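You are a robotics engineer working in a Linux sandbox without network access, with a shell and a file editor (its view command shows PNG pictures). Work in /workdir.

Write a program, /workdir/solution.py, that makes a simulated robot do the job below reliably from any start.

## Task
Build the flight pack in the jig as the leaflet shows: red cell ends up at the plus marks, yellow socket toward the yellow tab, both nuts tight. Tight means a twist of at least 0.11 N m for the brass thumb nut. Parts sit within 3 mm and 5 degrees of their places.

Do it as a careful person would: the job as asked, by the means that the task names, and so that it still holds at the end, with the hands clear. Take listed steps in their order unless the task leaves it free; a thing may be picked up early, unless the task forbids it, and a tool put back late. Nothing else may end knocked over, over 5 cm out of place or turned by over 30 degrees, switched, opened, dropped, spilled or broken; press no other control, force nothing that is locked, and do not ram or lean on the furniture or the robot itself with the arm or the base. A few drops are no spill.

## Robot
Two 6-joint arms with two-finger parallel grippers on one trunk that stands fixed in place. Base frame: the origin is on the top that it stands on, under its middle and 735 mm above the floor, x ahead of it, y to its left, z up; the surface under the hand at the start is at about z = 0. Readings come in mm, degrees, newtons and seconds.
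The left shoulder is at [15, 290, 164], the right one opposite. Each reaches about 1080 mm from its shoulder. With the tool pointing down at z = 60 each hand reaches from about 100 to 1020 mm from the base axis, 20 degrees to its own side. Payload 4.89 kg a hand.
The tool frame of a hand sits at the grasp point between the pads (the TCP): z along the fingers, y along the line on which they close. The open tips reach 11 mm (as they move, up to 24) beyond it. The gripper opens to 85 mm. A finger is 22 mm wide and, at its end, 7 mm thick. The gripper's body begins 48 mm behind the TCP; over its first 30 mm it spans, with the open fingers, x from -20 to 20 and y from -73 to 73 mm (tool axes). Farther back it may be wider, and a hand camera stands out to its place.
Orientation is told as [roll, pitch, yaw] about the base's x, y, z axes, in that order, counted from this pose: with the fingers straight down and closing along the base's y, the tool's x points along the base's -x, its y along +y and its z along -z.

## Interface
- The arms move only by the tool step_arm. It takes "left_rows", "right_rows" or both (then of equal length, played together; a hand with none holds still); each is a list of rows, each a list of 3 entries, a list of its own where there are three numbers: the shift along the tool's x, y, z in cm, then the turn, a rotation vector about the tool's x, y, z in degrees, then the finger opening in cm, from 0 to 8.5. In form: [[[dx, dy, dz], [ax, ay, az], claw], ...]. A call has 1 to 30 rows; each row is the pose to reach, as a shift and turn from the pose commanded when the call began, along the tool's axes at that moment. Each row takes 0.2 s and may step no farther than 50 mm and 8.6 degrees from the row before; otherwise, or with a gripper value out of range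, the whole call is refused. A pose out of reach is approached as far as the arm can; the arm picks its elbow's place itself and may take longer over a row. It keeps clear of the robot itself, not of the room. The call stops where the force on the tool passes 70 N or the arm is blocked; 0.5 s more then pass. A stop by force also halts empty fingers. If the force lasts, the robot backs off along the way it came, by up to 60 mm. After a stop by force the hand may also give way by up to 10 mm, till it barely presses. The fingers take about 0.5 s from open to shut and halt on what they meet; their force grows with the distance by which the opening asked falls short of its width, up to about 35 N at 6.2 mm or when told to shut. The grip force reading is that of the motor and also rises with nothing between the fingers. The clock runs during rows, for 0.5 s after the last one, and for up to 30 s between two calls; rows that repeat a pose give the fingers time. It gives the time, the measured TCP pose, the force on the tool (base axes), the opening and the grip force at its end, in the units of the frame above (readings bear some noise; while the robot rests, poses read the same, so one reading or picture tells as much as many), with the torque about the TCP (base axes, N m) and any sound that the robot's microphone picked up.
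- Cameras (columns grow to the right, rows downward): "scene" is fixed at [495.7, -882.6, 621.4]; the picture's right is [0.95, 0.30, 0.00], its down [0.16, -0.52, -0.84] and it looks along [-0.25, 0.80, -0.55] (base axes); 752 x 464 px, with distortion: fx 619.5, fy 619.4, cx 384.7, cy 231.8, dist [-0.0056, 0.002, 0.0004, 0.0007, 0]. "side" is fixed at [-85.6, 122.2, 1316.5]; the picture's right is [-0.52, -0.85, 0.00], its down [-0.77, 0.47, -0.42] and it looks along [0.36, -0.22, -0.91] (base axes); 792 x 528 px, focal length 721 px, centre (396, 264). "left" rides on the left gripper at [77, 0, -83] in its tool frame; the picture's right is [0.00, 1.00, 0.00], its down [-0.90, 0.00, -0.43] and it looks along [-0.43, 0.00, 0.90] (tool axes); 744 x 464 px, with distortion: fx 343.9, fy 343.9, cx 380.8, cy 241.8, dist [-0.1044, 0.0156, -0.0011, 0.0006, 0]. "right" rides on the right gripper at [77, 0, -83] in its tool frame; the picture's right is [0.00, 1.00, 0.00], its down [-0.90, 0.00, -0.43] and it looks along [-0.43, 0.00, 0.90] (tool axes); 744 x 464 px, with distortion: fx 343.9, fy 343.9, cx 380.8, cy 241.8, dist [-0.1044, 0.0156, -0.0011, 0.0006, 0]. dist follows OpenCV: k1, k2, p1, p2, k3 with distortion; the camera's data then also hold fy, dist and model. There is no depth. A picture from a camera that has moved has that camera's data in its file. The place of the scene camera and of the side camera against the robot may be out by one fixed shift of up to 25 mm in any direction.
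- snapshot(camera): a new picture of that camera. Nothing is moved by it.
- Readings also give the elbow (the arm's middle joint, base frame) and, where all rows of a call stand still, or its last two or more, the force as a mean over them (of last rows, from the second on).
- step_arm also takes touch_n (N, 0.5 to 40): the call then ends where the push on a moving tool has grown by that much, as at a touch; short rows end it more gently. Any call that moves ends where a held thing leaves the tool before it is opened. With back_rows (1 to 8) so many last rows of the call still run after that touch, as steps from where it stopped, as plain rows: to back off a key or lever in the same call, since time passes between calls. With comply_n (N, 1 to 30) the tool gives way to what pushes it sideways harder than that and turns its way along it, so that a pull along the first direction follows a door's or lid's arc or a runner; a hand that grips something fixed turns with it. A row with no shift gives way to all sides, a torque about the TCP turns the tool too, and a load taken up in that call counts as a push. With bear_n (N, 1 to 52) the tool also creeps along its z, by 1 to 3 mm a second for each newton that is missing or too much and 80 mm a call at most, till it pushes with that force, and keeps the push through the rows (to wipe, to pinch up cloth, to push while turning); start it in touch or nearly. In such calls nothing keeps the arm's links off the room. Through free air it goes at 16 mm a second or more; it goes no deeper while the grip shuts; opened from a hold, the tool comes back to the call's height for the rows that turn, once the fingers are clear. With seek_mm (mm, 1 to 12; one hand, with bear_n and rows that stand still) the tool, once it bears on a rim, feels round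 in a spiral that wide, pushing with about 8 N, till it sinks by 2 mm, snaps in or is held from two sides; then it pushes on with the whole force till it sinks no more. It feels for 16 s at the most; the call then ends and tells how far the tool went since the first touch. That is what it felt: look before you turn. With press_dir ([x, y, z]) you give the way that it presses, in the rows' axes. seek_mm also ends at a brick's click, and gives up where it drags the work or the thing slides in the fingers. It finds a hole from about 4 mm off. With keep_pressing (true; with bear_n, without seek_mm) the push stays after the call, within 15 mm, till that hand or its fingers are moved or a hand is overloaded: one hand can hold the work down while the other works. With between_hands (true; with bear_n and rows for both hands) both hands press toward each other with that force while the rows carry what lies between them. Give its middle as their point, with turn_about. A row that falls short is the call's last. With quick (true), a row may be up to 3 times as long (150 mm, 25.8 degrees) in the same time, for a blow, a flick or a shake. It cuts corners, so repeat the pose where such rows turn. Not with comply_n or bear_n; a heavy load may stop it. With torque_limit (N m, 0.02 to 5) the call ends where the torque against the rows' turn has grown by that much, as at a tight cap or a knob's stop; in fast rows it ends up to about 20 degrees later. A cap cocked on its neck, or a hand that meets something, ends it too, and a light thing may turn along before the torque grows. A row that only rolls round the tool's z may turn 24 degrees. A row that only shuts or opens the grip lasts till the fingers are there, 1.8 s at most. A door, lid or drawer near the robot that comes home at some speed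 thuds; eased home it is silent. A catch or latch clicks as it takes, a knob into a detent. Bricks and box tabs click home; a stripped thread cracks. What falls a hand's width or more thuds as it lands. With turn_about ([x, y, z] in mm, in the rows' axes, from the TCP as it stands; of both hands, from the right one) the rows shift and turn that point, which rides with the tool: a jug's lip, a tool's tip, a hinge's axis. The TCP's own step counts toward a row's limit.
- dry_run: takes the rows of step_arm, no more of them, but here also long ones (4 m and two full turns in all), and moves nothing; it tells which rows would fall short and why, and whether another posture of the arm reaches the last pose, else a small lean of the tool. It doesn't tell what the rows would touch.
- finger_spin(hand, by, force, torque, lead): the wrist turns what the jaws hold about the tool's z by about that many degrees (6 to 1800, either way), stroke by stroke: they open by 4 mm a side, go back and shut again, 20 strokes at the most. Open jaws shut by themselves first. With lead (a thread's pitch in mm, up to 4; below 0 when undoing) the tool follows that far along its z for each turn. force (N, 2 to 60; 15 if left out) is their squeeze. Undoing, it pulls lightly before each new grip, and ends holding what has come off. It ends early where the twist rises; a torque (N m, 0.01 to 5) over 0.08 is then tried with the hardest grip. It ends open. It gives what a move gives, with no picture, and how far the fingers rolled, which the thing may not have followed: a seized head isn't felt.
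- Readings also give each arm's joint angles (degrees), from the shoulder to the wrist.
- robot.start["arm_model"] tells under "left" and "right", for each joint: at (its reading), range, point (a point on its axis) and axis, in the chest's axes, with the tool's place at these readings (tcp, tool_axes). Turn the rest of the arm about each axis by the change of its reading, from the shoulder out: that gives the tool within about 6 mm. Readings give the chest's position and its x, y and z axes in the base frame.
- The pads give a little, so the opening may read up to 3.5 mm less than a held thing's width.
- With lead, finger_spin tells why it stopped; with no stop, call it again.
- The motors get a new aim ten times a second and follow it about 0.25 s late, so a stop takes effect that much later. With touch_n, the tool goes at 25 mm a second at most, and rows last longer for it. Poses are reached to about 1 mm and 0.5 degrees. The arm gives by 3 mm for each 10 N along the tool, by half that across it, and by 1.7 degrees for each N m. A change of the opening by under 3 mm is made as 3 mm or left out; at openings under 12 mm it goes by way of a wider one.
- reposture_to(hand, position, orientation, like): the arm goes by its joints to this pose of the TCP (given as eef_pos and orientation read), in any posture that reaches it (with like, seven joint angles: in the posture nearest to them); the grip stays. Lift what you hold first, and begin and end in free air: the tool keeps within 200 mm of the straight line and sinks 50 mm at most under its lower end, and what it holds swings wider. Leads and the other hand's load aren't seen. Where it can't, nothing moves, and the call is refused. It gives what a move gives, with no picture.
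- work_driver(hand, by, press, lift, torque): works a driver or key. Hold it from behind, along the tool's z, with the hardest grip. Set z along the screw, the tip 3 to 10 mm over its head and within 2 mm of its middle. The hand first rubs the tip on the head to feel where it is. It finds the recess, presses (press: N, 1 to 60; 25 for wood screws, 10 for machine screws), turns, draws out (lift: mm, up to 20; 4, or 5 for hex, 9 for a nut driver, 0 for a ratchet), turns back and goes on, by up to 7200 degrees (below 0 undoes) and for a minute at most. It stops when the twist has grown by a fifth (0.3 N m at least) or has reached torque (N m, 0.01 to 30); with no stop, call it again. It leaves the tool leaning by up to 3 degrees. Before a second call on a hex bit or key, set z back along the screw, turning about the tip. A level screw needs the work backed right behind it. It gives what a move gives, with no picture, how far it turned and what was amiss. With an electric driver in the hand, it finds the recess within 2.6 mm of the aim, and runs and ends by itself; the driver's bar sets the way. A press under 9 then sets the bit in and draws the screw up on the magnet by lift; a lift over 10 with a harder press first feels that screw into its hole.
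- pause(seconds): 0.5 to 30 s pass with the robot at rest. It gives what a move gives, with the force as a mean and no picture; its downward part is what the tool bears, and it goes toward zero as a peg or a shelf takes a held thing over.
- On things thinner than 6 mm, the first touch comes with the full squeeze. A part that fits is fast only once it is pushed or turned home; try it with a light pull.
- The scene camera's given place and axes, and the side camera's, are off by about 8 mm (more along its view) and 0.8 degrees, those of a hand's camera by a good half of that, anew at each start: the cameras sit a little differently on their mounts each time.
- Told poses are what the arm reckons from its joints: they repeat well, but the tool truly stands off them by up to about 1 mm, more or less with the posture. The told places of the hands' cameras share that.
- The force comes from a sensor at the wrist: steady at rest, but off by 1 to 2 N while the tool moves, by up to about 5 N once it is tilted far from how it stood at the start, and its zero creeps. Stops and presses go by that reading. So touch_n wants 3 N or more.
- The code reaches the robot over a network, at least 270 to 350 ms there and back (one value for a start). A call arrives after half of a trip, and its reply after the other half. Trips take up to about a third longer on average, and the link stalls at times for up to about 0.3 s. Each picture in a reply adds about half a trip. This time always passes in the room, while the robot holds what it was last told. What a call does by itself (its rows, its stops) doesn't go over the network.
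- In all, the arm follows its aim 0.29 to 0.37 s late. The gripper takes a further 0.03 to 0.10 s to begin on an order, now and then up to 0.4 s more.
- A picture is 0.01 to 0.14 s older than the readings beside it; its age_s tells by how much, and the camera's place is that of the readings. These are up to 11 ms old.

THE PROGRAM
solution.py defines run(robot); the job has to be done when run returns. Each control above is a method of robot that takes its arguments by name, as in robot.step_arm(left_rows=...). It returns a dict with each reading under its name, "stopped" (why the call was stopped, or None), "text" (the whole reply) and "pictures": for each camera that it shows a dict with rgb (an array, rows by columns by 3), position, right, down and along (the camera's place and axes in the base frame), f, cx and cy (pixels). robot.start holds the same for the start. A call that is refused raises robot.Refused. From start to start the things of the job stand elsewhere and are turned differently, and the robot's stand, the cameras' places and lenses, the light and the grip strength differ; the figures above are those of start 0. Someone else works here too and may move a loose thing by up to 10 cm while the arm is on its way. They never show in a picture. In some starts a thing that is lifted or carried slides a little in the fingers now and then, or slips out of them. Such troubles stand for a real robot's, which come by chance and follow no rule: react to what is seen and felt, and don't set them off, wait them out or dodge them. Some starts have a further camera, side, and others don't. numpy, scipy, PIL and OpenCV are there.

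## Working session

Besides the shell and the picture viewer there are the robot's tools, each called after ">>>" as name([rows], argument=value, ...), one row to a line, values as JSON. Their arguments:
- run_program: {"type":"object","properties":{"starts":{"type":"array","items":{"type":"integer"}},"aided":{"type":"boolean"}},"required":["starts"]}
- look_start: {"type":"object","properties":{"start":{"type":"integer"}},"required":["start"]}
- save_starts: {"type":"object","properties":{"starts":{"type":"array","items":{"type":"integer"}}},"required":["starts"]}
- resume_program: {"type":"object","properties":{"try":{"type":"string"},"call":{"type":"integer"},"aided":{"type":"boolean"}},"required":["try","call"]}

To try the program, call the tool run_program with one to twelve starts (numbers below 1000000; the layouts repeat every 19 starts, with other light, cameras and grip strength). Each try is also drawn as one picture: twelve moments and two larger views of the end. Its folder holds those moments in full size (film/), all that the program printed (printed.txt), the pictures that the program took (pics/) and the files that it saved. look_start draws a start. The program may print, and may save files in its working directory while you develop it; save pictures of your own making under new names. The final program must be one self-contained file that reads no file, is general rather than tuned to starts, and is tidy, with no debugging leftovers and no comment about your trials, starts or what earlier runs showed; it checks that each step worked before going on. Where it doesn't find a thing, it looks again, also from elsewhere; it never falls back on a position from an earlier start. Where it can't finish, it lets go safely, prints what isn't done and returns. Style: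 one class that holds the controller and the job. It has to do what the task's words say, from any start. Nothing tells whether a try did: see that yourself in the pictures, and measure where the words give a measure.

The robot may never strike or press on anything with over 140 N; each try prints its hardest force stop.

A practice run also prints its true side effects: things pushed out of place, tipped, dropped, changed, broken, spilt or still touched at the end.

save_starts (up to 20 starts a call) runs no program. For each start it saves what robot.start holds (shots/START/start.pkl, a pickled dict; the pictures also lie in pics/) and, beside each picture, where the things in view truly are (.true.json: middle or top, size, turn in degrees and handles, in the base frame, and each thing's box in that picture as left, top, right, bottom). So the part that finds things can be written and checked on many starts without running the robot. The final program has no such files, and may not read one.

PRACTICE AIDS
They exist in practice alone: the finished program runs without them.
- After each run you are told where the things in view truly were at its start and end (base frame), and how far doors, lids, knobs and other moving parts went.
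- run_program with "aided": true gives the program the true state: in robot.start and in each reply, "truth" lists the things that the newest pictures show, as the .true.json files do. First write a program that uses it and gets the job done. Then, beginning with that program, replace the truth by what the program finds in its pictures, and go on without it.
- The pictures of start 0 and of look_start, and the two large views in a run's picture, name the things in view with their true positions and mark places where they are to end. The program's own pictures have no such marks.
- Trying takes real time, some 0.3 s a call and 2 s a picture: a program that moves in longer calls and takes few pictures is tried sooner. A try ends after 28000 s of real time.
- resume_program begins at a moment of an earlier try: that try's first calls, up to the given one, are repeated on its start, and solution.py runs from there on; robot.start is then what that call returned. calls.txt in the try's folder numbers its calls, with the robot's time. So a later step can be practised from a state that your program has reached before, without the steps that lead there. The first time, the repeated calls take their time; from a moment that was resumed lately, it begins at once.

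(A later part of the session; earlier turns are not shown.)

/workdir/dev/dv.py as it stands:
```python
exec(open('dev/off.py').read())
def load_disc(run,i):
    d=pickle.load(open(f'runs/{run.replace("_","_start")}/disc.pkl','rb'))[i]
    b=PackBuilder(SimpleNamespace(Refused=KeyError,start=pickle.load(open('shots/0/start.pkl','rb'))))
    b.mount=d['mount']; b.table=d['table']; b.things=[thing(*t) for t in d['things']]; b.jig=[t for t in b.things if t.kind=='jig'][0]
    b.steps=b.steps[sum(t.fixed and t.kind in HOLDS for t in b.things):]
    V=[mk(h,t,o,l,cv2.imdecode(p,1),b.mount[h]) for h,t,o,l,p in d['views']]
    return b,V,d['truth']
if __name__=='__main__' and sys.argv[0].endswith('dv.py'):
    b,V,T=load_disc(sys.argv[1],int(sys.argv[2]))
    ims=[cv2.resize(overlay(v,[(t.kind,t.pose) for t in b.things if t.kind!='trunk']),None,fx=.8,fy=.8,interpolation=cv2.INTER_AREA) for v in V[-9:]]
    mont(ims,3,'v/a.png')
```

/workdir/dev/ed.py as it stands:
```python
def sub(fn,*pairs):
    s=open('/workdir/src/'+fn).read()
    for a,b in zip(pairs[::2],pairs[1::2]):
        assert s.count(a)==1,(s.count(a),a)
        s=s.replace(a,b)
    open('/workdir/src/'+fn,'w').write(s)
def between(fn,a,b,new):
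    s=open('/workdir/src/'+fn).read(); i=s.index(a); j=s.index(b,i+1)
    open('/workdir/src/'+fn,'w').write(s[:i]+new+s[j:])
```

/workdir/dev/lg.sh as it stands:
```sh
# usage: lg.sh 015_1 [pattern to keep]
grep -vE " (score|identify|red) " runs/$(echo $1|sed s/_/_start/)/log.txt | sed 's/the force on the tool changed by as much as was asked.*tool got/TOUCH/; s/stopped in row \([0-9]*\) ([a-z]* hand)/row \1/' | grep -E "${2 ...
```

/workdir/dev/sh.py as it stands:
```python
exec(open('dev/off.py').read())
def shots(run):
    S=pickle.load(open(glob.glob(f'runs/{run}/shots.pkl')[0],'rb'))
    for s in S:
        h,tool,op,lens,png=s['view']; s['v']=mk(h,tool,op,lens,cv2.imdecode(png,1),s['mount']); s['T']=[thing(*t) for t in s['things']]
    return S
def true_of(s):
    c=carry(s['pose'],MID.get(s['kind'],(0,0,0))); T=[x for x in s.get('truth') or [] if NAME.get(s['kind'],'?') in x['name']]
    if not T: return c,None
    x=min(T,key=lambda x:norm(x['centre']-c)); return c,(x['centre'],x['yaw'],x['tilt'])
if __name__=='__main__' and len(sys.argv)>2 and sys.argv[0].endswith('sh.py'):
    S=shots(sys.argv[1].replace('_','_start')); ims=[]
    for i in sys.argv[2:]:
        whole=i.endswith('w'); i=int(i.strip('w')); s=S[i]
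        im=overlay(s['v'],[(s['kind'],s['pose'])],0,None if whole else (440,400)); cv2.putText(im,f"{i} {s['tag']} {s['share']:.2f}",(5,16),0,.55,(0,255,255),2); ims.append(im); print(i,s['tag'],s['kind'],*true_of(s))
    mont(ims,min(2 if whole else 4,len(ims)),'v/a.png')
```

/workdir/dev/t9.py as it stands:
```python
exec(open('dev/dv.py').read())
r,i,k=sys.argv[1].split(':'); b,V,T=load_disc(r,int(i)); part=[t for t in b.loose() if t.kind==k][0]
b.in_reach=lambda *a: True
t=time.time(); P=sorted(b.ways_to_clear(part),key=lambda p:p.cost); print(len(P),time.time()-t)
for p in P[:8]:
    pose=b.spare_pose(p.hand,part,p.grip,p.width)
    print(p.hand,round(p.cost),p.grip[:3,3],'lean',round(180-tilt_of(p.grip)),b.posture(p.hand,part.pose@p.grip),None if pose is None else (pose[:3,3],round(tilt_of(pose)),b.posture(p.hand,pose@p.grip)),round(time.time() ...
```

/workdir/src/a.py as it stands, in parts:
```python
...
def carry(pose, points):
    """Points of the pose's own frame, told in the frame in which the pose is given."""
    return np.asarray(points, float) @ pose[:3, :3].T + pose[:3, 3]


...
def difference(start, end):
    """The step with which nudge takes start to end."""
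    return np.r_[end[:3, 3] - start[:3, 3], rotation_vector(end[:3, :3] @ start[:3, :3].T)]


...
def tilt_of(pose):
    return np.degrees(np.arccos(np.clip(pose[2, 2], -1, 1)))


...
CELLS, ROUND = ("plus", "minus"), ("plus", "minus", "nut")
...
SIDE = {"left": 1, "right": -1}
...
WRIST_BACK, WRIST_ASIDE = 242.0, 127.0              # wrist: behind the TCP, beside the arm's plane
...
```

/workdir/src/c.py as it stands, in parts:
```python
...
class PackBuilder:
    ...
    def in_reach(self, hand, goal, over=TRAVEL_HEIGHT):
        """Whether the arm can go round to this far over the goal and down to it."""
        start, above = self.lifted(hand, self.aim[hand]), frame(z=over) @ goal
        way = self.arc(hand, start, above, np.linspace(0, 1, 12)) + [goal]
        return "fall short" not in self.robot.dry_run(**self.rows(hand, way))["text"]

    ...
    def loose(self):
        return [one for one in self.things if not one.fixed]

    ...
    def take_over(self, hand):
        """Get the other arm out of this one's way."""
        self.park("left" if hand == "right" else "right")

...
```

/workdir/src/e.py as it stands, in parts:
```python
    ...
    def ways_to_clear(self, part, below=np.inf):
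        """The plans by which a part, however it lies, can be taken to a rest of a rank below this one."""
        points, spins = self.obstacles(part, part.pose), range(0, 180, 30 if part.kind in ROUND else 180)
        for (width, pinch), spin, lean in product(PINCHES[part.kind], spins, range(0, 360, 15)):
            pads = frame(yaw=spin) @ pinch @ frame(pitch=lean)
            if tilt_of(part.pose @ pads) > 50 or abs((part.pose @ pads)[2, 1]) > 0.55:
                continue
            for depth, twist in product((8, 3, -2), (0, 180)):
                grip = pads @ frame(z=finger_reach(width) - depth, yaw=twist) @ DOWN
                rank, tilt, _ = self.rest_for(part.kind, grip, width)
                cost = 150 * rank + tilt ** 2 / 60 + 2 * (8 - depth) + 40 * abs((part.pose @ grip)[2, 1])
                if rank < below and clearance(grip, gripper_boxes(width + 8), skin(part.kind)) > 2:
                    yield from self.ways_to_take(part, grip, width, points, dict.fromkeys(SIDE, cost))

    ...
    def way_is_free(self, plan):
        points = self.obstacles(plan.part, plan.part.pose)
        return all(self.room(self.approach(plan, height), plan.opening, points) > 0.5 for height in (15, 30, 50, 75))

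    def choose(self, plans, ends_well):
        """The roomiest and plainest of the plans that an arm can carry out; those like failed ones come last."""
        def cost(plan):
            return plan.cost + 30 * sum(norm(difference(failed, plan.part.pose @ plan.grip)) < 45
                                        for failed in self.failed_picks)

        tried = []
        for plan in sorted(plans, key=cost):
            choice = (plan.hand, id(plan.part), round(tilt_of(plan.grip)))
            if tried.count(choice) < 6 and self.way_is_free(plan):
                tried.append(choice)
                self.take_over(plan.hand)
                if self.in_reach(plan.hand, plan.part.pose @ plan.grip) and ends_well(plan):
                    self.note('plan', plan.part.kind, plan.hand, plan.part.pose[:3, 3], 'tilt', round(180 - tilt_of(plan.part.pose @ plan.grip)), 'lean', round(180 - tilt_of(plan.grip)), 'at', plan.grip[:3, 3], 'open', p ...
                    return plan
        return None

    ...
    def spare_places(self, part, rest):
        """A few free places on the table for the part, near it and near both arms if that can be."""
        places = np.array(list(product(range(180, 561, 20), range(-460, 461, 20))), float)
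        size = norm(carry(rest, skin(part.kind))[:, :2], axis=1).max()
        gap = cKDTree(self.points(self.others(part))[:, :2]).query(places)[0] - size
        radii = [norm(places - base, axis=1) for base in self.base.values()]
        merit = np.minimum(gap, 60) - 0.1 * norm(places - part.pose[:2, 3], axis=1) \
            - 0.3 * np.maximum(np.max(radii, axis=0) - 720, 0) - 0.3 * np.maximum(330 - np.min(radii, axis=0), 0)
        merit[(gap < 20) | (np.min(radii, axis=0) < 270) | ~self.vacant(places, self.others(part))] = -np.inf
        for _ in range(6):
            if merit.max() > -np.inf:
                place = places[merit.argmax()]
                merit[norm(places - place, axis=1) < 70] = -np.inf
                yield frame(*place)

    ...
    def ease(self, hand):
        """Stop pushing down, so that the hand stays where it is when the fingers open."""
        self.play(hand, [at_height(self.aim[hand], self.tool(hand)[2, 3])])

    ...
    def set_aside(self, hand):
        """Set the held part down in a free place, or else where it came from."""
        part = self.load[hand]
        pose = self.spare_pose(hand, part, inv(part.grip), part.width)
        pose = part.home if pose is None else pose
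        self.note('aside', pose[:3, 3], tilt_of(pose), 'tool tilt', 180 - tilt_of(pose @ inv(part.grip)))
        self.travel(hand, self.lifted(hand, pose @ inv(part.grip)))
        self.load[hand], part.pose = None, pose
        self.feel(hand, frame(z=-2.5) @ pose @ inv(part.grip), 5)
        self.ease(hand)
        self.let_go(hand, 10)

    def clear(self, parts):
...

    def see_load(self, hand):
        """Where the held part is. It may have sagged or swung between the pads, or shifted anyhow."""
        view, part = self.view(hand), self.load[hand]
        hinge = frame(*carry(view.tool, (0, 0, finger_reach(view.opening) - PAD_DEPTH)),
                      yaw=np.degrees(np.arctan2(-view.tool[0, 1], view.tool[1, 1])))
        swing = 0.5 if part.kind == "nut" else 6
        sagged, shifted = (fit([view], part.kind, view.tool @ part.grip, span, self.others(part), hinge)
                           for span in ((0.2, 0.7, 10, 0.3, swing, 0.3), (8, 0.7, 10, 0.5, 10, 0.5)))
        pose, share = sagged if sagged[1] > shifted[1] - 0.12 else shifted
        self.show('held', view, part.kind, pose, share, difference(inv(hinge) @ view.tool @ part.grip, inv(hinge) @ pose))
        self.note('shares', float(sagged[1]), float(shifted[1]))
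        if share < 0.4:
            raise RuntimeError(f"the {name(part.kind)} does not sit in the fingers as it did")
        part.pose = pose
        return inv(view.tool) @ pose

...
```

View /workdir/v/a.png

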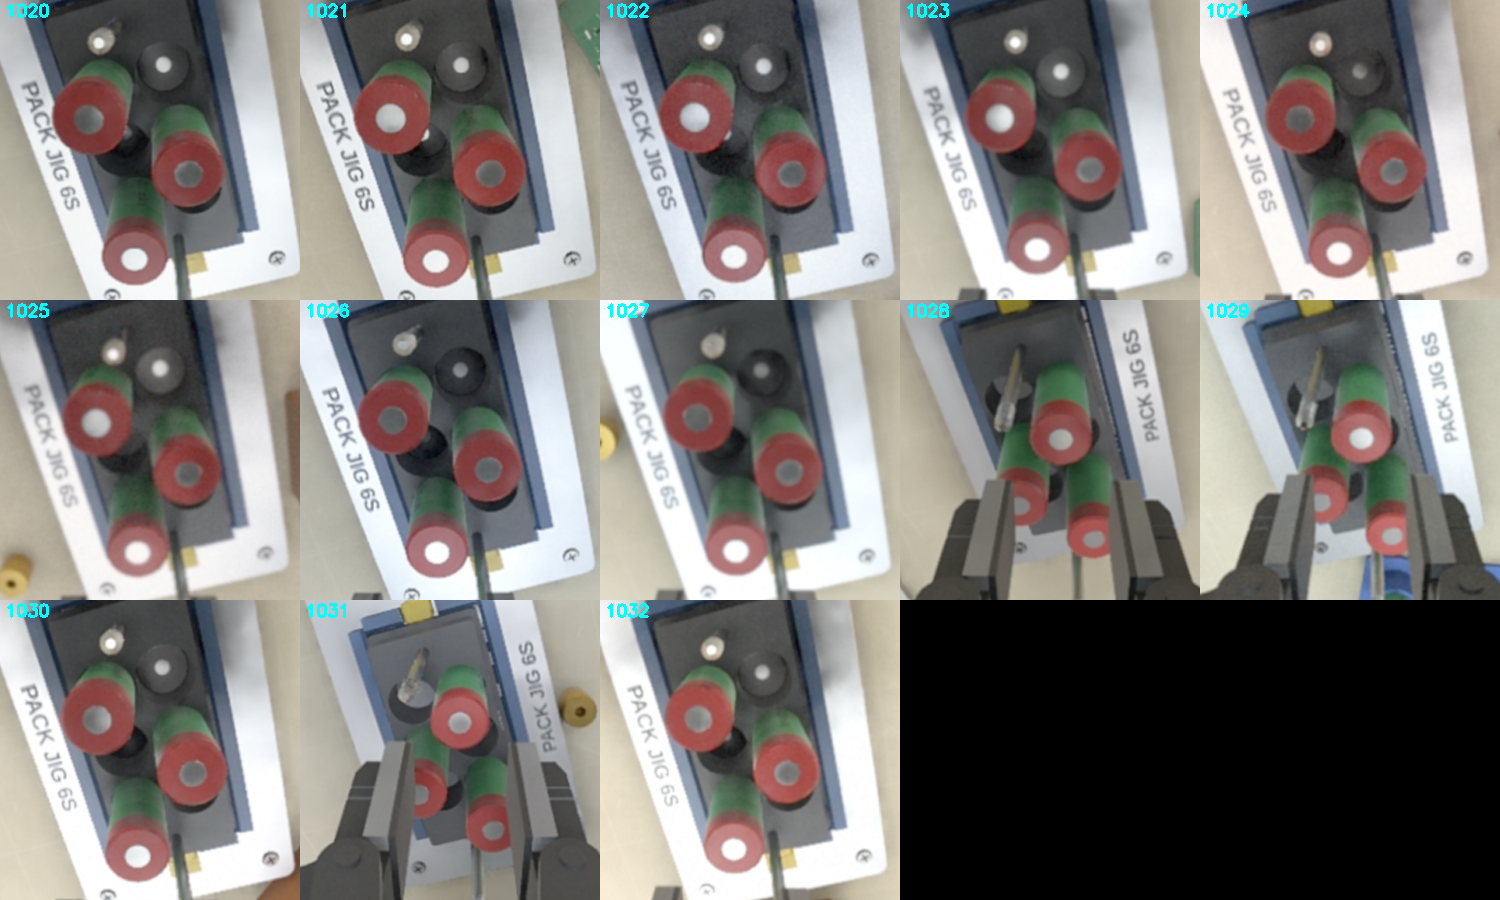

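>>> run_program(starts=[1033,1034,1035,1036,1037,1038,2003,2004])

```text
start 1033: the program ran to its end; ended at 1043 s after 361 calls; force stops 0; side effects: none; picture: runs/032_start1033/film.png
truly, at the start (base frame, mm): black cell carrier middle [202.0, 81.0, 49.0], turned 126.0 degrees; green contact board middle [371.0, -157.0, 8.0], turned 155.0 degrees; orange pack cover middle [570.0, -241.0, 38.0], turned -62.0 degrees; green lithium cell middle [278.0, 325.0, 40.0], turned -126.0 degrees; green lithium cell middle [247.0, 282.0, 40.0], turned -76.0 degrees; green lithium cell middle [434.0, 179.0, 35.0], turned 72.0 degrees; green lithium cell middle [217.0, 240.0, 40.0], turned 24.0 degrees; green lithium cell middle [493.0, 299.0, 35.0], turned -59.0 degrees; green lithium cell middle [265.0, 205.0, 40.0], turned 124.0 degrees; brass thumb nut middle [386.0, 180.0, 9.0], turned 17.0 degrees; brass thumb nut middle [313.0, 144.0, 9.0], turned 53.0 degrees; leaflet middle [694.0, 132.0, 133.0], turned -85.0 degrees; blue cell stand middle [271.0, 265.0, 12.0], turned -126.0 degrees
truly, at the end (base frame, mm): black cell carrier middle [380.0, 45.0, 61.0], turned -91.0 degrees; green contact board middle [380.0, 50.0, 95.0], turned -91.0 degrees; orange pack cover middle [380.0, 51.0, 61.0], turned -91.0 degrees; green lithium cell middle [368.0, 27.0, 52.0], turned 111.0 degrees; green lithium cell middle [368.0, 51.0, 52.0], turned 179.0 degrees; green lithium cell middle [391.0, 50.0, 52.0], turned 38.0 degrees; green lithium cell middle [391.0, 27.0, 52.0], turned -42.0 degrees; green lithium cell middle [369.0, 73.0, 52.0], turned -132.0 degrees; green lithium cell middle [392.0, 74.0, 52.0], turned 116.0 degrees;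 brass thumb nut middle [380.0, 7.0, 108.0], turned 22.0 degrees; brass thumb nut middle [380.0, 94.0, 108.0], turned 23.0 degrees
While fitting the nut: the nut has slipped out of the fingers.
The pack is built and both nuts are tight.

start 1034: the program ran to its end; ended at 1213 s after 443 calls; force stops 0; side effects: none; picture: runs/032_start1034/film.png
truly, at the start (base frame, mm): black cell carrier middle [225.0, -266.0, 49.0], turned -98.0 degrees; green contact board middle [439.0, -320.0, 8.0], turned -115.0 degrees; orange pack cover middle [518.0, -475.0, 38.0], turned 61.0 degrees; green lithium cell middle [443.0, 193.0, 35.0], turned 155.0 degrees; green lithium cell middle [340.0, 85.0, 40.0], turned -40.0 degrees; green lithium cell middle [506.0, -44.0, 35.0], turned 26.0 degrees; green lithium cell middle [340.0, 33.0, 40.0], turned 60.0 degrees; green lithium cell middle [481.0, 16.0, 35.0], turned -167.0 degrees; green lithium cell middle [400.0, 33.0, 40.0], turned 160.0 degrees; brass thumb nut middle [262.0, -136.0, 9.0], turned 91.0 degrees; brass thumb nut middle [286.0, -97.0, 9.0], turned -91.0 degrees; leaflet middle [718.0, -89.0, 133.0], turned -90.0 degrees; blue cell stand middle [370.0, 85.0, 12.0], turned -90.0 degrees
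truly, at the end (base frame, mm): black cell carrier middle [380.0, -155.0, 61.0], turned -91.0 degrees; green contact board middle [380.0, -150.0, 95.0], turned -90.0 degrees; orange pack cover middle [380.0, -150.0, 61.0], turned -90.0 degrees; green lithium cell middle [369.0, -127.0, 52.0], turned 91.0 degrees; green lithium cell middle [391.0, -174.0, 52.0], turned -28.0 degrees; green lithium cell middle [391.0, -150.0, 52.0], turned 45.0 degrees; green lithium cell middle [392.0, -127.0, 52.0], turned 6.0 degrees; green lithium cell middle [368.0, -173.0, 52.0], turned -121.0 degrees; green lithium cell middle [368.0, -150.0, 52.0], turned -170.0 degrees; brass thumb nut middle [380.0, -106.0, 108.0], turned 69.0 degrees; brass thumb nut middle [380.0, -193.0, 108.0], turned -122.0 degrees
While fitting the red-down cell: the red-down cell does not go in.
The pack is built and both nuts are tight.

start 1035: the program ran to its end; ended at 1015 s after 341 calls; force stops 0; side effects: none; picture: runs/032_start1035/film.png
truly, at the start (base frame, mm): black cell carrier middle [211.0, -86.0, 49.0], turned 125.0 degrees; green contact board middle [382.0, -198.0, 8.0], turned 139.0 degrees; orange pack cover middle [434.0, -356.0, 38.0], turned -33.0 degrees; green lithium cell middle [223.0, 271.0, 40.0], turned 111.0 degrees; green lithium cell middle [164.0, 226.0, 40.0], turned -77.0 degrees; green lithium cell middle [302.0, 221.0, 35.0], turned -76.0 degrees; green lithium cell middle [133.0, 184.0, 40.0], turned 23.0 degrees; green lithium cell middle [282.0, 345.0, 35.0], turned -5.0 degrees; green lithium cell middle [181.0, 148.0, 40.0], turned 123.0 degrees; brass thumb nut middle [146.0, 11.0, 9.0], turned 113.0 degrees; brass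 thumb nut middle [216.0, 67.0, 9.0], turned -166.0 degrees; leaflet middle [639.0, 6.0, 133.0], turned -89.0 degrees
truly, at the end (base frame, mm): black cell carrier middle [330.0, -6.0, 61.0], turned -90.0 degrees; green contact board middle [330.0, 0.0, 95.0], turned -90.0 degrees; orange pack cover middle [331.0, 0.0, 61.0], turned -90.0 degrees; green lithium cell middle [318.0, 23.0, 52.0], turned 46.0 degrees; green lithium cell middle [342.0, -23.0, 52.0], turned -161.0 degrees; green lithium cell middle [342.0, 0.0, 52.0], turned -113.0 degrees; green lithium cell middle [318.0, 0.0, 52.0], turned 18.0 degrees; green lithium cell middle [319.0, -23.0, 52.0], turned -123.0 degrees; green lithium cell middle [342.0, 23.0, 52.0], turned 123.0 degrees; brass thumb nut middle [330.0, -44.0, 108.0], turned 85.0 degrees; brass thumb nut middle [330.0, 43.0, 108.0], turned 180.0 degrees
The pack is built and both nuts are tight.

start 1036: the program ran to its end; ended at 986 s after 335 calls; force stops 0; side effects: none; picture: runs/032_start1036/film.png
truly, at the start (base frame, mm): black cell carrier middle [207.0, -179.0, 49.0], turned 23.0 degrees; green contact board middle [301.0, -341.0, 8.0], turned -66.0 degrees; orange pack cover middle [473.0, -82.0, 38.0], turned 85.0 degrees; green lithium cell middle [277.0, 156.0, 35.0], turned -91.0 degrees; green lithium cell middle [329.0, 69.0, 40.0], turned -36.0 degrees; green lithium cell middle [476.0, 118.0, 35.0], turned -28.0 degrees; green lithium cell middle [333.0, 17.0, 40.0], turned 64.0 degrees; green lithium cell middle [383.0, 234.0, 35.0], turned -84.0 degrees; green lithium cell middle [392.0, 22.0, 40.0], turned 164.0 degrees; brass thumb nut middle [315.0, -59.0, 9.0],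 turned 86.0 degrees; brass thumb nut middle [218.0, -68.0, 9.0], turned 74.0 degrees; leaflet middle [638.0, -224.0, 133.0], turned -90.0 degrees; blue cell stand middle [359.0, 71.0, 12.0], turned -86.0 degrees
truly, at the end (base frame, mm): black cell carrier middle [380.0, -156.0, 61.0], turned -91.0 degrees; green contact board middle [380.0, -151.0, 95.0], turned -90.0 degrees; orange pack cover middle [380.0, -151.0, 61.0], turned -90.0 degrees; green lithium cell middle [391.0, -150.0, 52.0], turned -108.0 degrees; green lithium cell middle [392.0, -174.0, 52.0], turned -33.0 degrees; green lithium cell middle [368.0, -174.0, 52.0], turned 15.0 degrees; green lithium cell middle [392.0, -127.0, 52.0], turned -1.0 degrees; green lithium cell middle [369.0, -128.0, 52.0], turned -148.0 degrees; green lithium cell middle [368.0, -150.0, 52.0], turned -165.0 degrees; brass thumb nut middle [380.0, -194.0, 108.0], turned 104.0 degrees; brass thumb nut middle [380.0, -107.0, 108.0], turned 31.0 degrees
The pack is built and both nuts are tight.

start 1037: the program ran to its end; ended at 1432 s after 524 calls; force stops 0; side effects: none; picture: runs/032_start1037/film.png
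truly, at the start (base frame, mm): black cell carrier middle [158.0, -301.0, 49.0], turned 157.0 degrees; green contact board middle [494.0, -152.0, 8.0], turned -46.0 degrees; orange pack cover middle [478.0, -306.0, 38.0], turned -91.0 degrees; green lithium cell middle [344.0, 279.0, 10.0], turned -2.0 degrees; green lithium cell middle [325.0, 166.0, 40.0], turned -45.0 degrees; green lithium cell middle [487.0, 176.0, 35.0], turned 63.0 degrees; green lithium cell middle [321.0, 114.0, 40.0], turned 55.0 degrees; green lithium cell middle [380.0, 276.0, 10.0], turned -1.0 degrees; green lithium cell middle [381.0, 109.0, 40.0], turned 155.0 degrees; brass thumb nut middle [316.0, -76.0, 9.0], turned -80.0 degrees; brass thumb nut middle [247.0, -15.0, 9.0], turned -167.0 degrees; blue cell stand middle [355.0, 164.0, 12.0], turned -95.0 degrees; leaflet middle [701.0, -30.0, 133.0], turned -94.0 degrees
truly, at the end (base frame, mm): black cell carrier middle [380.0, -55.0, 61.0], turned -90.0 degrees; green contact board middle [380.0, -50.0, 95.0], turned -90.0 degrees; orange pack cover middle [380.0, -50.0, 61.0], turned -90.0 degrees; green lithium cell middle [368.0, -73.0, 52.0], turned 175.0 degrees; green lithium cell middle [392.0, -26.0, 52.0], turned -60.0 degrees; green lithium cell middle [392.0, -50.0, 52.0], turned 33.0 degrees; green lithium cell middle [369.0, -50.0, 52.0], turned 42.0 degrees; green lithium cell middle [368.0, -26.0, 52.0], turned 154.0 degrees; green lithium cell middle [391.0, -73.0, 52.0], turned 114.0 degrees; brass thumb nut middle [380.0, -93.0, 108.0], turned -106.0 degrees; brass thumb nut middle [380.0, -6.0, 108.0], turned 166.0 degrees
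While fitting the red-up cell: the red-up cell is not between the fingers.
While fitting the nut: the nut is not where it was seen.
While fitting the nut: the nut has slipped out of the fingers.
The pack is built and both nuts are tight.

start 1038: the program ran to its end; ended at 1186 s after 410 calls; force stops 0; side effects: none; picture: runs/032_start1038/film.png
truly, at the start (base frame, mm): black cell carrier middle [209.0, -148.0, 49.0], turned 139.0 degrees; green contact board middle [391.0, -220.0, 8.0], turned -32.0 degrees; orange pack cover middle [454.0, -376.0, 38.0], turned 104.0 degrees; green lithium cell middle [438.0, 231.0, 10.0], turned -104.0 degrees; green lithium cell middle [238.0, 211.0, 40.0], turned -48.0 degrees; green lithium cell middle [362.0, 267.0, 10.0], turned 96.0 degrees; green lithium cell middle [231.0, 159.0, 40.0], turned 52.0 degrees; green lithium cell middle [469.0, 322.0, 35.0], turned 158.0 degrees; green lithium cell middle [290.0, 151.0, 40.0], turned 152.0 degrees; brass thumb nut middle [232.0, 4.0, 9.0], turned 16.0 degrees; brass thumb nut middle [271.0, -11.0, 9.0], turned -116.0 degrees; leaflet middle [615.0, -4.0, 133.0], turned -102.0 degrees
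truly, at the end (base frame, mm): black cell carrier middle [380.0, -56.0, 61.0], turned -90.0 degrees; green contact board middle [380.0, -51.0, 95.0], turned -90.0 degrees; orange pack cover middle [380.0, -50.0, 61.0], turned -91.0 degrees; green lithium cell middle [368.0, -27.0, 52.0], turned 130.0 degrees; green lithium cell middle [391.0, -27.0, 52.0], turned -79.0 degrees; green lithium cell middle [369.0, -74.0, 52.0], turned -56.0 degrees; green lithium cell middle [369.0, -51.0, 52.0], turned 33.0 degrees; green lithium cell middle [391.0, -51.0, 52.0], turned 116.0 degrees; green lithium cell middle [392.0, -73.0, 52.0], turned 109.0 degrees; brass thumb nut middle [380.0, -7.0, 108.0], turned -19.0 degrees; brass thumb nut middle [380.0, -94.0, 108.0], turned -150.0 degrees
While fitting the nut: the nut is not where it was seen.
The pack is built and both nuts are tight.

start 2003: the program ran to its end; ended at 2319 s after 982 calls; force stops 0; side effects: none; picture: runs/032_start2003/film.png
truly, at the start (base frame, mm): black cell carrier middle [225.0, -266.0, 49.0], turned -98.0 degrees; green contact board middle [439.0, -320.0, 8.0], turned -115.0 degrees; orange pack cover middle [518.0, -475.0, 38.0], turned 61.0 degrees; green lithium cell middle [443.0, 193.0, 35.0], turned 155.0 degrees; green lithium cell middle [340.0, 85.0, 40.0], turned -40.0 degrees; green lithium cell middle [506.0, -44.0, 35.0], turned 26.0 degrees; green lithium cell middle [340.0, 33.0, 40.0], turned 60.0 degrees; green lithium cell middle [481.0, 16.0, 35.0], turned -167.0 degrees; green lithium cell middle [400.0, 33.0, 40.0], turned 160.0 degrees; brass thumb nut middle [262.0, -136.0, 9.0], turned 91.0 degrees; brass thumb nut middle [286.0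, -97.0, 9.0], turned -91.0 degrees; leaflet middle [718.0, -89.0, 133.0], turned -90.0 degrees; blue cell stand middle [370.0, 85.0, 12.0], turned -90.0 degrees
truly, at the end (base frame, mm): black cell carrier middle [380.0, -156.0, 61.0], turned -90.0 degrees; green contact board middle [380.0, -150.0, 95.0], turned -90.0 degrees; orange pack cover middle [119.0, 48.0, 28.0], turned 88.0 degrees; green lithium cell middle [369.0, -127.0, 52.0], turned 98.0 degrees; green lithium cell middle [392.0, -173.0, 52.0], turned -35.0 degrees; green lithium cell middle [369.0, -173.0, 52.0], turned -28.0 degrees; green lithium cell middle [392.0, -127.0, 52.0], turned 2.0 degrees; green lithium cell middle [392.0, -150.0, 52.0], turned -148.0 degrees; green lithium cell middle [369.0, -150.0, 52.0], turned -163.0 degrees; brass thumb nut middle [262.0, -136.0, 9.0], turned 91.0 degrees; brass thumb nut middle [286.0, -97.0, 9.0], turned -91.0 degrees
While fitting the red-up cell: the red-up cell has slipped out of the fingers.
While fitting the red-up cell: the red-up cell has slipped out of the fingers.
While fitting the board: the board is not where it was seen.
While fitting the cover: the cover has slipped out of the fingers.
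While fitting the cover: the cover has slipped out of the fingers.
While fitting the cover: the cover has slipped out of the fingers.
While fitting the cover: no hand has room to take the cover to its seat.
While fitting the cover: no hand has room to take the cover to its seat.
While fitting the cover: no hand has room to take the cover to its seat.
While fitting the cover: no hand has room to take the cover to its seat.
While fitting the cover: no hand has room to take the cover to its seat.
While fitting the cover: no hand has room to take the cover to its seat.
While fitting the cover: no hand has room to take the cover to its seat.
While fitting the cover: no hand has room to take the cover to its seat.
While fitting the cover: no hand has room to take the cover to its seat.
Stopped because the cover could not be fitted. Not fitted: cover, nut, nut.

start 2004: the program ran to its end; ended at 1050 s after 363 calls; force stops 0; side effects: none; picture: runs/032_start2004/film.png
truly, at the start (base frame, mm): black cell carrier middle [211.0, -86.0, 49.0], turned 125.0 degrees; green contact board middle [382.0, -198.0, 8.0], turned 139.0 degrees; orange pack cover middle [434.0, -356.0, 38.0], turned -33.0 degrees; green lithium cell middle [223.0, 271.0, 40.0], turned 111.0 degrees; green lithium cell middle [164.0, 226.0, 40.0], turned -77.0 degrees; green lithium cell middle [302.0, 221.0, 35.0], turned -76.0 degrees; green lithium cell middle [133.0, 184.0, 40.0], turned 23.0 degrees; green lithium cell middle [282.0, 345.0, 35.0], turned -5.0 degrees; green lithium cell middle [181.0, 148.0, 40.0], turned 123.0 degrees; brass thumb nut middle [146.0, 11.0, 9.0], turned 113.0 degrees; brass thumb nut middle [216.0, 67.0, 9.0], turned -166.0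 degrees; leaflet middle [639.0, 6.0, 133.0], turned -89.0 degrees
truly, at the end (base frame, mm): black cell carrier middle [330.0, -6.0, 61.0], turned -91.0 degrees; green contact board middle [330.0, 0.0, 95.0], turned -90.0 degrees; orange pack cover middle [330.0, 0.0, 61.0], turned -91.0 degrees; green lithium cell middle [318.0, 23.0, 52.0], turned 46.0 degrees; green lithium cell middle [341.0, -23.0, 52.0], turned 32.0 degrees; green lithium cell middle [341.0, 0.0, 52.0], turned -102.0 degrees; green lithium cell middle [319.0, 0.0, 52.0], turned 10.0 degrees; green lithium cell middle [318.0, -23.0, 52.0], turned -118.0 degrees; green lithium cell middle [342.0, 23.0, 52.0], turned 117.0 degrees; brass thumb nut middle [330.0, -44.0, 108.0], turned 90.0 degrees; brass thumb nut middle [330.0, 43.0, 108.0], turned 177.0 degrees
The pack is built and both nuts are tight.
```

```bash
cd /workdir; sh dev/lg.sh 032_2003 "plan|aside|MISHAP|reply.*held|discovered" 170 | awk '/plan cover/{f=1} f' | sed -E "s/RuntimeError: //; s/'persist', 'assemble', //; s/the commanded pose is now the measured one//" | head -24; python3 dev/t9.py 032_2003:8:cover
```

```text
382 881s plan cover right [ 518.32 -475.65   -0.  ] tilt 0 lean 0 at [ 0.  0. 65.] open 71.0 cost 21.53 1
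392 908s reply right row 6: the held thing left the tool;  [ 517.8 -475.1  185.8] 0.0
392 908s MISHAP the cover has slipped out of the fingers ['insert', 'travel', 'rise', 'shift', 'glide', 'play']
411 946s discovered 4 cover(430,-417,66,z26,tilt91) nut(286,-97,-76) nut(263,-137,-30)
413 946s plan cover right [ 430.41 -416.73   26.25] tilt 44 lean 90 at [-27.5  22.5  37.5] open 85 cost 231.34 1
422 995s aside [147.42 -58.89  55.  ] 90.0 tool tilt 45.07
464 1091s discovered 5 cover(215,-23,155,z55,tilt90) nut(263,-136,140) nut(286,-97,145)
466 1091s plan cover right [214.58 -23.06  55.  ] tilt 45 lean 45 at [40.49  0.   30.49] open 71.0 cost 77.89 1
475 1137s aside [200.08   0.01   0.  ] 0.0 tool tilt 45.0
516 1227s discovered 6 cover(199,3,-60) nut(286,-97,113) nut(262,-136,135)
518 1227s plan cover right [199.2    2.51  -0.  ] tilt 0 lean 0 at [ 0.  0. 65.] open 71.0 cost 20.85 1
527 1278s reply right row 7: the held thing left the tool;  [199.2   2.4 190.9] 0.0
527 1278s MISHAP the cover has slipped out of the fingers ['insert', 'travel', 'rise', 'shift', 'glide', 'play']
546 1319s discovered 7 cover(158,-17,121,z28,tilt90) nut(286,-97,56) nut(263,-136,17)
548 1319s plan cover right [157.9  -16.72  27.5 ] tilt 45 lean 90 at [-36.5 -22.5  37.5] open 85 cost 229.76 1
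557 1362s aside [147.35 -58.77  55.  ] 90.0 tool tilt 45.1
560 1373s reply right heard: thud | row 11: the held thing left the tool;  [182.1 -60.9 250.2] 0.0
560 1373s MISHAP the cover has slipped out of the fingers ['fetch', 'clear', 'set_aside', 'travel', 'glide', 'play']
593 1440s discovered 8 cover(82,50,88,z28,tilt90) nut(262,-136,156) nut(286,-97,-172)
606 1476s MISHAP no hand has room to take the cover to its seat ['fetch']
640 1548s discovered 9 cover(157,47,-92,z27,tilt90) nut(286,-97,122) nut(262,-136,114)
653 1586s MISHAP no hand has room to take the cover to its seat ['fetch']
687 1656s discovered 10 cover(82,50,88,z28,tilt90) nut(286,-97,-108) nut(262,-136,152)
700 1693s MISHAP no hand has room to take the cover to its seat ['fetch']
168 1.4287168979644775
right 232 [-27.5  22.5  37.5] lean 90 [ 71.98 615.41  50.    43.92 -10.96  11.17] (array([147.42,  41.11,  55.  ]), 90, array([ 35.71, 380.02,  27.5 ,  -5.68,  44.72,  81.95])) 1
right 233 [36.5 22.5 37.5] lean 90 [ 73.46 679.29  50.    44.12  -9.93  10.09] (array([147.42,  41.11,  55.  ]), 90, array([ 35.71, 380.02,  91.5 ,  -5.68,  44.72,  81.95])) 2
right 234 [-27.5  22.5  37.5] lean 90 [ 71.98 615.41  50.    43.92 -10.96  11.17] (array([147.42,  41.11,  55.  ]), 90, array([ 35.71, 380.02,  27.5 ,  -5.68,  44.72,  81.95])) 2
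right 235 [36.5 22.5 37.5] lean 90 [ 73.46 679.29  50.    44.12  -9.93  10.09] (array([147.42,  41.11,  55.  ]), 90, array([ 35.71, 380.02,  91.5 ,  -5.68,  44.72,  81.95])) 2
right 240 [35.18 23.51 37.5 ] lean 90 [ 72.29 627.95  51.01  29.11  -7.57  13.32] (array([147.42,  41.11,  55.  ]), 90, array([ 29.25, 364.94,  90.18,   1.29,  59.99,  91.49])) 2
right 242 [35.18 23.51 37.5 ] lean 90 [ 72.29 627.95  51.01  29.11  -7.57  13.32] (array([147.42,  41.11,  55.  ]), 90, array([ 29.25, 364.94,  90.18,   1.29,  59.99,  91.49])) 2
right 242 [35.18 23.51 37.5 ] lean 90 [  72.29  627.95   51.01   29.11   -7.57 -166.68] (array([147.42,  41.11,  55.  ]), 90, array([ 29.25, 364.94,  90.18,   1.29,  59.99, -88.51])) 2
right 242 [-23.96  26.04  37.5 ] lean 90 [ 72.07 618.94  53.54  43.94 -10.9   11.1 ] (array([147.42,  41.11,  55.  ]), 90, array([ 35.15, 378.53,  31.04,  -5.12,  44.77,  82.74])) 2
```

```bash
cd /workdir && sh dev/lg.sh 032_1034 "." 150 | grep -B34 -A4 "MISHAP" | grep -E "plan|feel|held|off|MISHAP|disc" | sed -E 's/ +/ /g'; echo; sh dev/lg.sh 032_1037 "." 170 | grep -m1 -B9 -A3 "MISHAP" | sed -E 's/ +/ /g'
```

```text
236 503s feel right 0.61 None [0.4, 1.6, 2.6] [-0.26, 0.19, 0.02] [-0.02 -0.05 0.54 0.14 0.06 0.1 ]
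238 504s held minus #66 0.91 [-5.27 0.22 7.1 -0.01 -1.09 -0.01]
238 504s off [-3. -3.63 15.81 0.92 -0.71 0.1 ]
240 507s held minus #67 0.97 [-0.05 -0.01 0.03 -0.01 0.04 0. ]
241 514s feel right -0.36 None [0.2, 1.2, -0.8] [-0.16, 0.05, -0.01] [ 0.49 0.13 -0.32 0.17 0.01 0.1 ]
243 516s feel right -0.16 None [0.4, 1.5, -0.7] [-0.22, 0.06, 0.01] [-0.02 0.42 -0.15 0.1 0.08 0.09]
244 518s feel right 0.74 None [2.2, 1.6, 2.3] [-0.27, -0.06, 0.0] [ 0.15 0.15 0.66 0.11 -0.18 0.09]
246 519s held minus #70 0.91 [-7.1 0.26 8.06 -0.02 -0.26 -0.01]
246 519s off [-5.89 -4.78 16.8 0.36 -0.18 0.1 ]
248 522s held minus #71 0.97 [-0.01 -0.01 0.01 -0.01 0. 0. ]
249 528s feel right 0.05 None [-0.2, 1.3, -0.9] [-0.18, -0.01, 0.01] [-0.36 0.02 0.04 0.16 0. 0.09]
251 531s feel right -0.33 None [0.1, 2.0, -0.7] [-0.27, 0.02, 0.0] [ 0.22 -0.03 -0.32 0.1 0.07 -0.28]
252 533s feel right 0.74 None [0.0, 1.3, 1.6] [-0.24, 0.06, 0.0] [-0.04 -0.3 0.67 0.1 0.07 -0.28]
254 534s held minus #74 0.89 [-5.9 0.2 7.41 -0.02 -0.78 -0.01]
254 534s off [-4.57 -3.54 16.26 0.65 -0.49 -0.32]
256 537s held minus #75 0.95 [-0.09 -0.04 0.01 -0.02 0.08 0. ]
257 543s feel right -0.55 None [0.2, 1.7, -0.8] [-0.24, 0.03, 0.01] [-0.02 0.12 -0.49 0.1 0.04 -0.28]
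259 546s feel right -0.44 None [0.3, 1.9, -0.7] [-0.26, 0.06, 0.0] [-0.6 -0.02 -0.4 0.04 0.1 -0.28]
260 548s feel right 0.75 None [0.1, 2.7, 2.7] [-0.2, 0.13, -0.02] [ 0.11 -0.02 0.68 0.16 0.11 -0.28]
262 549s held minus #78 0.92 [-3.54 0.14 6.21 -0.01 -1.97 -0.02]
262 549s off [-2.5 -3.3 15.06 1.49 -1.35 -0.33]
263 552s MISHAP RuntimeError: the red-down cell does not go in ['persist', 'assemble', 'insert']
266 562s feel right 2.15 row 29: the force on the tool changed by as mu [0.4, 1.7, -0.1] [-0.2, 0.07, -0.02] [ 0.28 -0.27 0. -0.2 0.18 -0.13]
304 635s discovered 1 cover(518,-476,62) board(439,-321,-115) minus(520,-121,-85) nut(285,-97,-108) nut(262,-137,-44)

109 231s check plus #14 0.91 [ 0.39 -0.39 -0.3 0.07 0.16 0.01]
109 231s == plus
111 231s plan plus left [343.33 243.99 10.71] tilt 0 lean 90 at [-25.9 0. 14. ] open 29.0 cost 197.75 1
113 241s sight plus #15 0.89 [ 0.11 1.03 -0. -0. -0. -0.05]
114 248s feel left 0.09 None [-0.1, 0.8, -0.5] [-0.13, -0.02, 0.0] [-0.19 0.08 0.05 0. 0.18 -0.08]
115 248s sight plus #16 0.79 [ 0.02 0.25 -0. -0. -0. -0.22]
116 252s feel left -0.01 None [-0.6, 0.8, 0.0] [-0.12, -0.08, 0.02] [-0.23 -0.04 -0.02 0.01 0.18 0.13]
117 252s sight plus #17 0.75 [ 0.33 -0.1 -0. -0. 0. -0.14]
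118 254s closed 0.0 29.8 [-0.5, -0.1, 22.3]
119 257s MISHAP RuntimeError: the red-up cell is not between the fingers ['persist', 'assemble', 'fetch', 'clear', 'pick']
152 316s discovered 1 cover(477,-305,-91) board(494,-152,-46) minus(321,115,57) minus(381,109,165) minus(326,166,4) minus(380,311,-91,z11,tilt90) minus(334,315,-92,z11,ti
155 351s plan plus left [379.22 241.41 10.71] tilt 45 lean 45 at [-14.78 0. 28.78] open 37.0 cost 94.81 1
157 356s sight plus #18 0.97 [-0.5 -0.22 0. -0. 0. 0.08]
```

```bash
cd /workdir && python3 dev/sh.py 032_1034 65 66 67 70 >/dev/null; sh dev/lg.sh 032_1034 "shares|plan minus" 100 | sed -n '9,24p' | tr '\n' ';'; python3 - <<'E'
import glob,re
import numpy as np
rows=[]
for f in sorted(glob.glob('runs/0[23]*/log.txt')):
    L=open(f).read().split('\n')
    for i,l in enumerate(L):
        if ' off [' in l and ' shares ' in L[i-1]:
            a,b=map(float,L[i-1].split()[-2:]); fe=[x for x in L[i-6:i] if ' feel ' in x][-1]
            if a<=b-0.12: print(f[5:-8],L[i-2].split()[3],a,b,'short',fe.split()[4],re.sub(' +',' ',l.split('off')[1]))
E
```

```text
145 330s shares 0.89 0.88;151 342s shares 0.9 0.83;156 346s plan minus right [339.57  33.6    4.  ] tilt 0 lean 0 at [ 0.   0.  83.9] open 37.0 cost 28;167 373s shares 0.84 0.87;173 385s shares 0.99 0.94;183 399s plan minus right [399.86  33.61   4.  ] tilt 12 lean 12 at [-1.86  3.22 85.66] open 37.0 co;194 423s shares 0.84 0.86;200 436s shares 0.84 0.83;205 440s plan minus right [339.79  85.03   4.  ] tilt 0 lean 0 at [ 0.   0.  83.9] open 37.0 cost 28;216 463s shares 0.95 0.93;222 475s shares 0.7 0.86;224 478s shares 0.97 0.95;230 490s shares 0.72 0.86;232 492s shares 0.97 0.96;238 504s shares 0.69 0.91;240 507s shares 0.97 0.97;020_start14 nut 0.52 0.64 short 9.75  [-0.73 -1.07 13.46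 0.32 -0.33 -0.23]
020_start14 nut 0.47 0.59 short 9.76  [-0.81 0.17 11.41 -0.05 0.06 -0.19]
020_start16 plus 0.77 0.9 short 2.87  [-0.62 -2.16 1.3 -1.67 0.59 -0.09]
021_start13 cover 0.83 0.95 short 3.0  [ 0.25 0.32 0.1 -0. -0.11 -0.16]
024_start3 board 0.6 0.76 short 1.9  [-0.01 0.13 -0.61 0.86 0.15 0.05]
029_start5 minus 0.57 0.7 short 14.14  [-0.18 1.71 25.55 3.67 0.09 0.05]
030_start1021 minus 0.81 0.94 short 0.62  [-1.74 1.74 10.43 0.58 0.61 0.06]
030_start1023 minus 0.78 0.92 short 1.92  [ 0.97 -4.04 7.64 -1.42 -0.24 0.22]
030_start1023 nut 0.65 0.77 short 1.99  [ 0.76 -0.95 3.75 -0.14 -0.02 -0.16]
030_start1024 minus 0.61 0.86 short 1.68  [-5.89 -5.77 14.16 -2.91 3. 0.25]
031_start1026 minus 0.65 0.84 short 0.11  [-0.96 -4.13 10.71 -1.02 0.08 -0.13]
032_start1034 minus 0.7 0.86 short 0.85  [-1.35 -0.71 13.94 2.06 -2.1 0.1 ]
032_start1034 minus 0.72 0.86 short 0.95  [-2.85 -2.64 15.14 1.47 -1.22 0.08]
032_start1034 minus 0.69 0.91 short 0.61  [-3. -3.63 15.81 0.92 -0.71 0.1 ]
032_start1034 minus 0.61 0.91 short 0.74  [-5.89 -4.78 16.8 0.36 -0.18 0.1 ]
032_start1034 minus 0.7 0.89 short 0.74  [-4.57 -3.54 16.26 0.65 -0.49 -0.32]
032_start1034 minus 0.67 0.92 short 0.75  [-2.5 -3.3 15.06 1.49 -1.35 -0.33]
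032_start1037 plus 0.8 0.93 short 1.58  [ 0.98 -2.46 0.62 -2.76 -0.6 -0.06]
032_start1037 nut 0.8 0.97 short 3.57  [ 0.98 0.18 4.42 -1.09 1.09 -0.02]
032_start2004 plus 0.8 0.92 short 1.2  [ 0.31 -0.5 -1.85 -0.04 -0. 0.11]
032_start2004 minus 0.66 0.84 short 13.92  [-0.09 -1.61 26.77 0.74 0.17 0.16]
032_start2004 minus 0.67 0.86 short 13.91  [ 1.15 0.79 30.47 5.65 0.02 -0.33]
```

View /workdir/v/a.png

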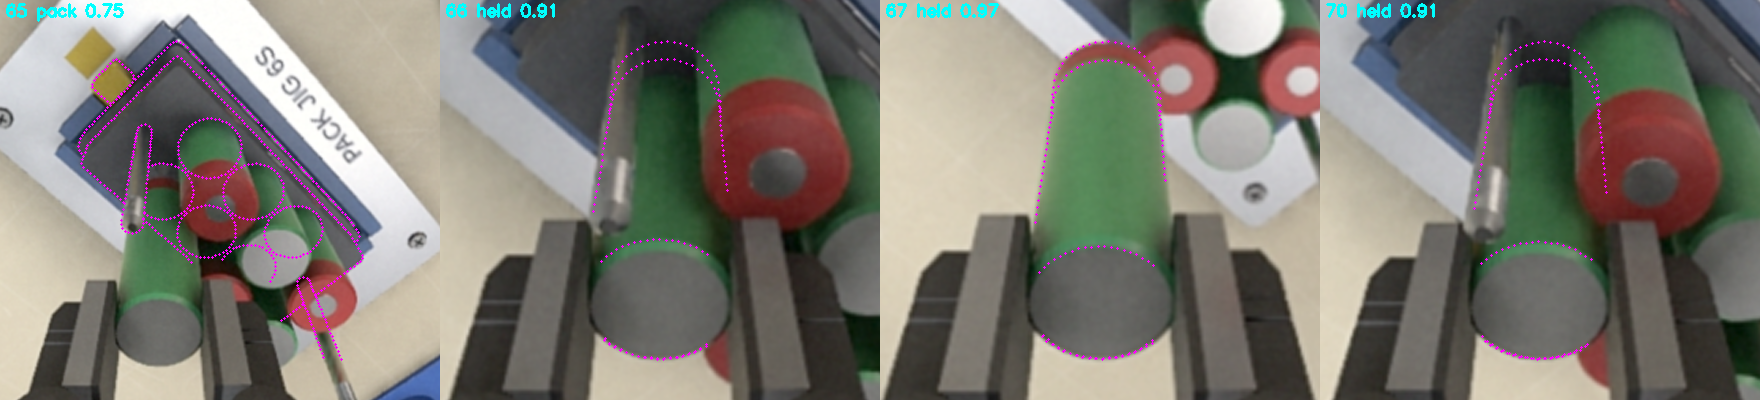

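```bash
cd /workdir && python3 - <<'E'
exec(open('dev/ed.py').read())
sub('e.py','''    def see_load(self, hand):
        """Where the held part is. It may have sagged or swung between the pads, or shifted anyhow."""
''','''    def see_load(self, hand, enough=1.0):
        """Where the held part is. It may have sagged or swung between the pads, or shifted anyhow.

        The first is taken for true if it fits about as well, or with a share that is enough.
        """
''','''sagged if sagged[1] > shifted[1] - 0.12 else shifted''','''sagged if sagged[1] > min(shifted[1] - 0.12, enough) else shifted''',
'''            self.ease(hand)
            self.see_load(hand)
''','''            self.ease(hand)
            self.see_load(hand, 0.5)
''',
'''product((8, 3, -2), (0, 180))''','''product((8, 3) if part.kind in ROUND else (8, 3, -2), (0, 180))''')
between('e.py','''        tried = []
        for plan in sorted(plans, key=cost):''','''                self.take_over(plan.hand)
                if self.in_reach''','''        tried = {hand: [] for hand in SIDE}
        for plan in sorted(plans, key=cost):
            pose, known = plan.part.pose @ plan.grip, tried[plan.hand]
            if len(known) < 50 and all(norm(difference(pose, other)) > 12 for other in known) \\
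                    and self.way_is_free(plan):
                known.append(pose)
''')
sub('e.py','''if self.in_reach(plan.hand, plan.part.pose @ plan.grip) and ends_well(plan):''','''if self.in_reach(plan.hand, pose) and ends_well(plan):''',
"float(plan.cost), len(tried))","float(plan.cost), len(known))",
'''        """A few free places on the table for the part, near it and near both arms if that can be."""''','''        """A few free places on the table for the part: near it, handy for both arms, away from the trunk."""''',
'''            - 0.3 * np.maximum(np.max(radii, axis=0) - 720, 0) - 0.3 * np.maximum(330 - np.min(radii, axis=0), 0)
''','''            - 0.3 * np.maximum(np.max(radii, axis=0) - 720, 0) \\
            - 0.3 * np.maximum(330 - np.min(radii, axis=0), 0) - 0.3 * np.maximum(300 - norm(places, axis=1), 0)
''')
E
sed -n '/def choose/,/def plan_step/p' src/e.py | cut -c1-150; cat > dev/t13.py <<'E'
exec(open('dev/dv.py').read())
r,i,k=sys.argv[1].split(':'); b,V,T=load_disc(r,int(i))
b.take_over=lambda h:None
for part in [t for t in b.loose() if t.kind==k]:
    out=[]; b.in_reach=lambda h,p: out.append((h,p)) and False
    b.choose(b.ways_to_clear(part),None); print(part.pose[:3,3],len(out))
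    for h,p in out[:int(sys.argv[2])]: print(' ',h,p[:3,3].round(0),'tilt',round(180-tilt_of(p)),'wrist',carry(p,(0,0,-WRIST_BACK)).round(0))
E
python3 dev/t13.py 032_2003:8:cover 30; python3 dev/t13.py 032_1037:0:plus 3;  python3 dev/t13.py 032_1037:0:minus 0
```

```text
    def choose(self, plans, ends_well):
        """The roomiest and plainest of the plans that an arm can carry out; those like failed ones come last."""
        def cost(plan):
            return plan.cost + 30 * sum(norm(difference(failed, plan.part.pose @ plan.grip)) < 45
                                        for failed in self.failed_picks)

        tried = {hand: [] for hand in SIDE}
        for plan in sorted(plans, key=cost):
            pose, known = plan.part.pose @ plan.grip, tried[plan.hand]
            if len(known) < 50 and all(norm(difference(pose, other)) > 12 for other in known) \
                    and self.way_is_free(plan):
                known.append(pose)
                self.take_over(plan.hand)
                if self.in_reach(plan.hand, pose) and ends_well(plan):
                    self.note('plan', plan.part.kind, plan.hand, plan.part.pose[:3, 3], 'tilt', round(180 - tilt_of(plan.part.pose @ plan.grip)), 'lea
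                    return plan
        return None

    def plan_step(self, step, parts):
[81.98 50.   27.5 ] 28
  right [121.  85.  50.] tilt 45 wrist [128. 256. 221.]
  right [121.  84.  51.] tilt 30 wrist [126. 204. 261.]
  right [121.  84.  51.] tilt 30 wrist [126. 204. 261.]
  left [121.  84.  51.] tilt 30 wrist [126. 204. 261.]
  left [121.  84.  51.] tilt 30 wrist [126. 204. 261.]
  right [121.  88.  18.] tilt 45 wrist [128. 259. 189.]
  right [121.  86.  19.] tilt 30 wrist [126. 207. 229.]
  right [121.  86.  19.] tilt 30 wrist [126. 207. 229.]
  left [121.  86.  19.] tilt 30 wrist [126. 207. 229.]
  left [121.  86.  19.] tilt 30 wrist [126. 207. 229.]
  left [121.  80.  52.] tilt 0 wrist [121.  80. 294.]
  right [121.  80.  52.] tilt 0 wrist [121.  80. 294.]
  right [121.  80.  16.] tilt 0 wrist [121.  80. 258.]
  left [121.  80.  16.] tilt 0 wrist [121.  80. 258.]
  left [121.  80.  52.] tilt 0 wrist [121.  80. 294.]
  right [121.  80.  52.] tilt 0 wrist [121.  80. 294.]
  left [121.  82.  52.] tilt 15 wrist [124. 145. 285.]
  left [121.  82.  16.] tilt 15 wrist [124. 145. 249.]
  left [121.  79.  52.] tilt 15 wrist [118.  16. 285.]
  right [121.  79.  52.] tilt 15 wrist [118.  16. 285.]
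  left [121.  82.  52.] tilt 15 wrist [124. 145. 285.]
  left [121.  82.  16.] tilt 15 wrist [124. 145. 249.]
  right [121.  82.  52.] tilt 15 wrist [124. 145. 285.]
  right [121.  82.  16.] tilt 15 wrist [124. 145. 249.]
  left [121.  79.  52.] tilt 15 wrist [118.  16. 285.]
  right [121.  79.  52.] tilt 15 wrist [118.  16. 285.]
  right [121.  82.  52.] tilt 15 wrist [124. 145. 285.]
  right [121.  82.  16.] tilt 15 wrist [124. 145. 249.]
[486.99 176.39  -0.  ] 100
  left [487. 176.  58.] tilt 0 wrist [487. 176. 300.]
  left [487. 176.  72.] tilt 0 wrist [487. 176. 314.]
  left [487. 176.  44.] tilt 0 wrist [487. 176. 286.]
[325.59 166.71   4.  ] 100
[320.99 115.13   4.  ] 100
[381.18 109.84   4.  ] 100
[345.86 313.95  10.71] 0
[380.13 310.62  10.71] 0
```

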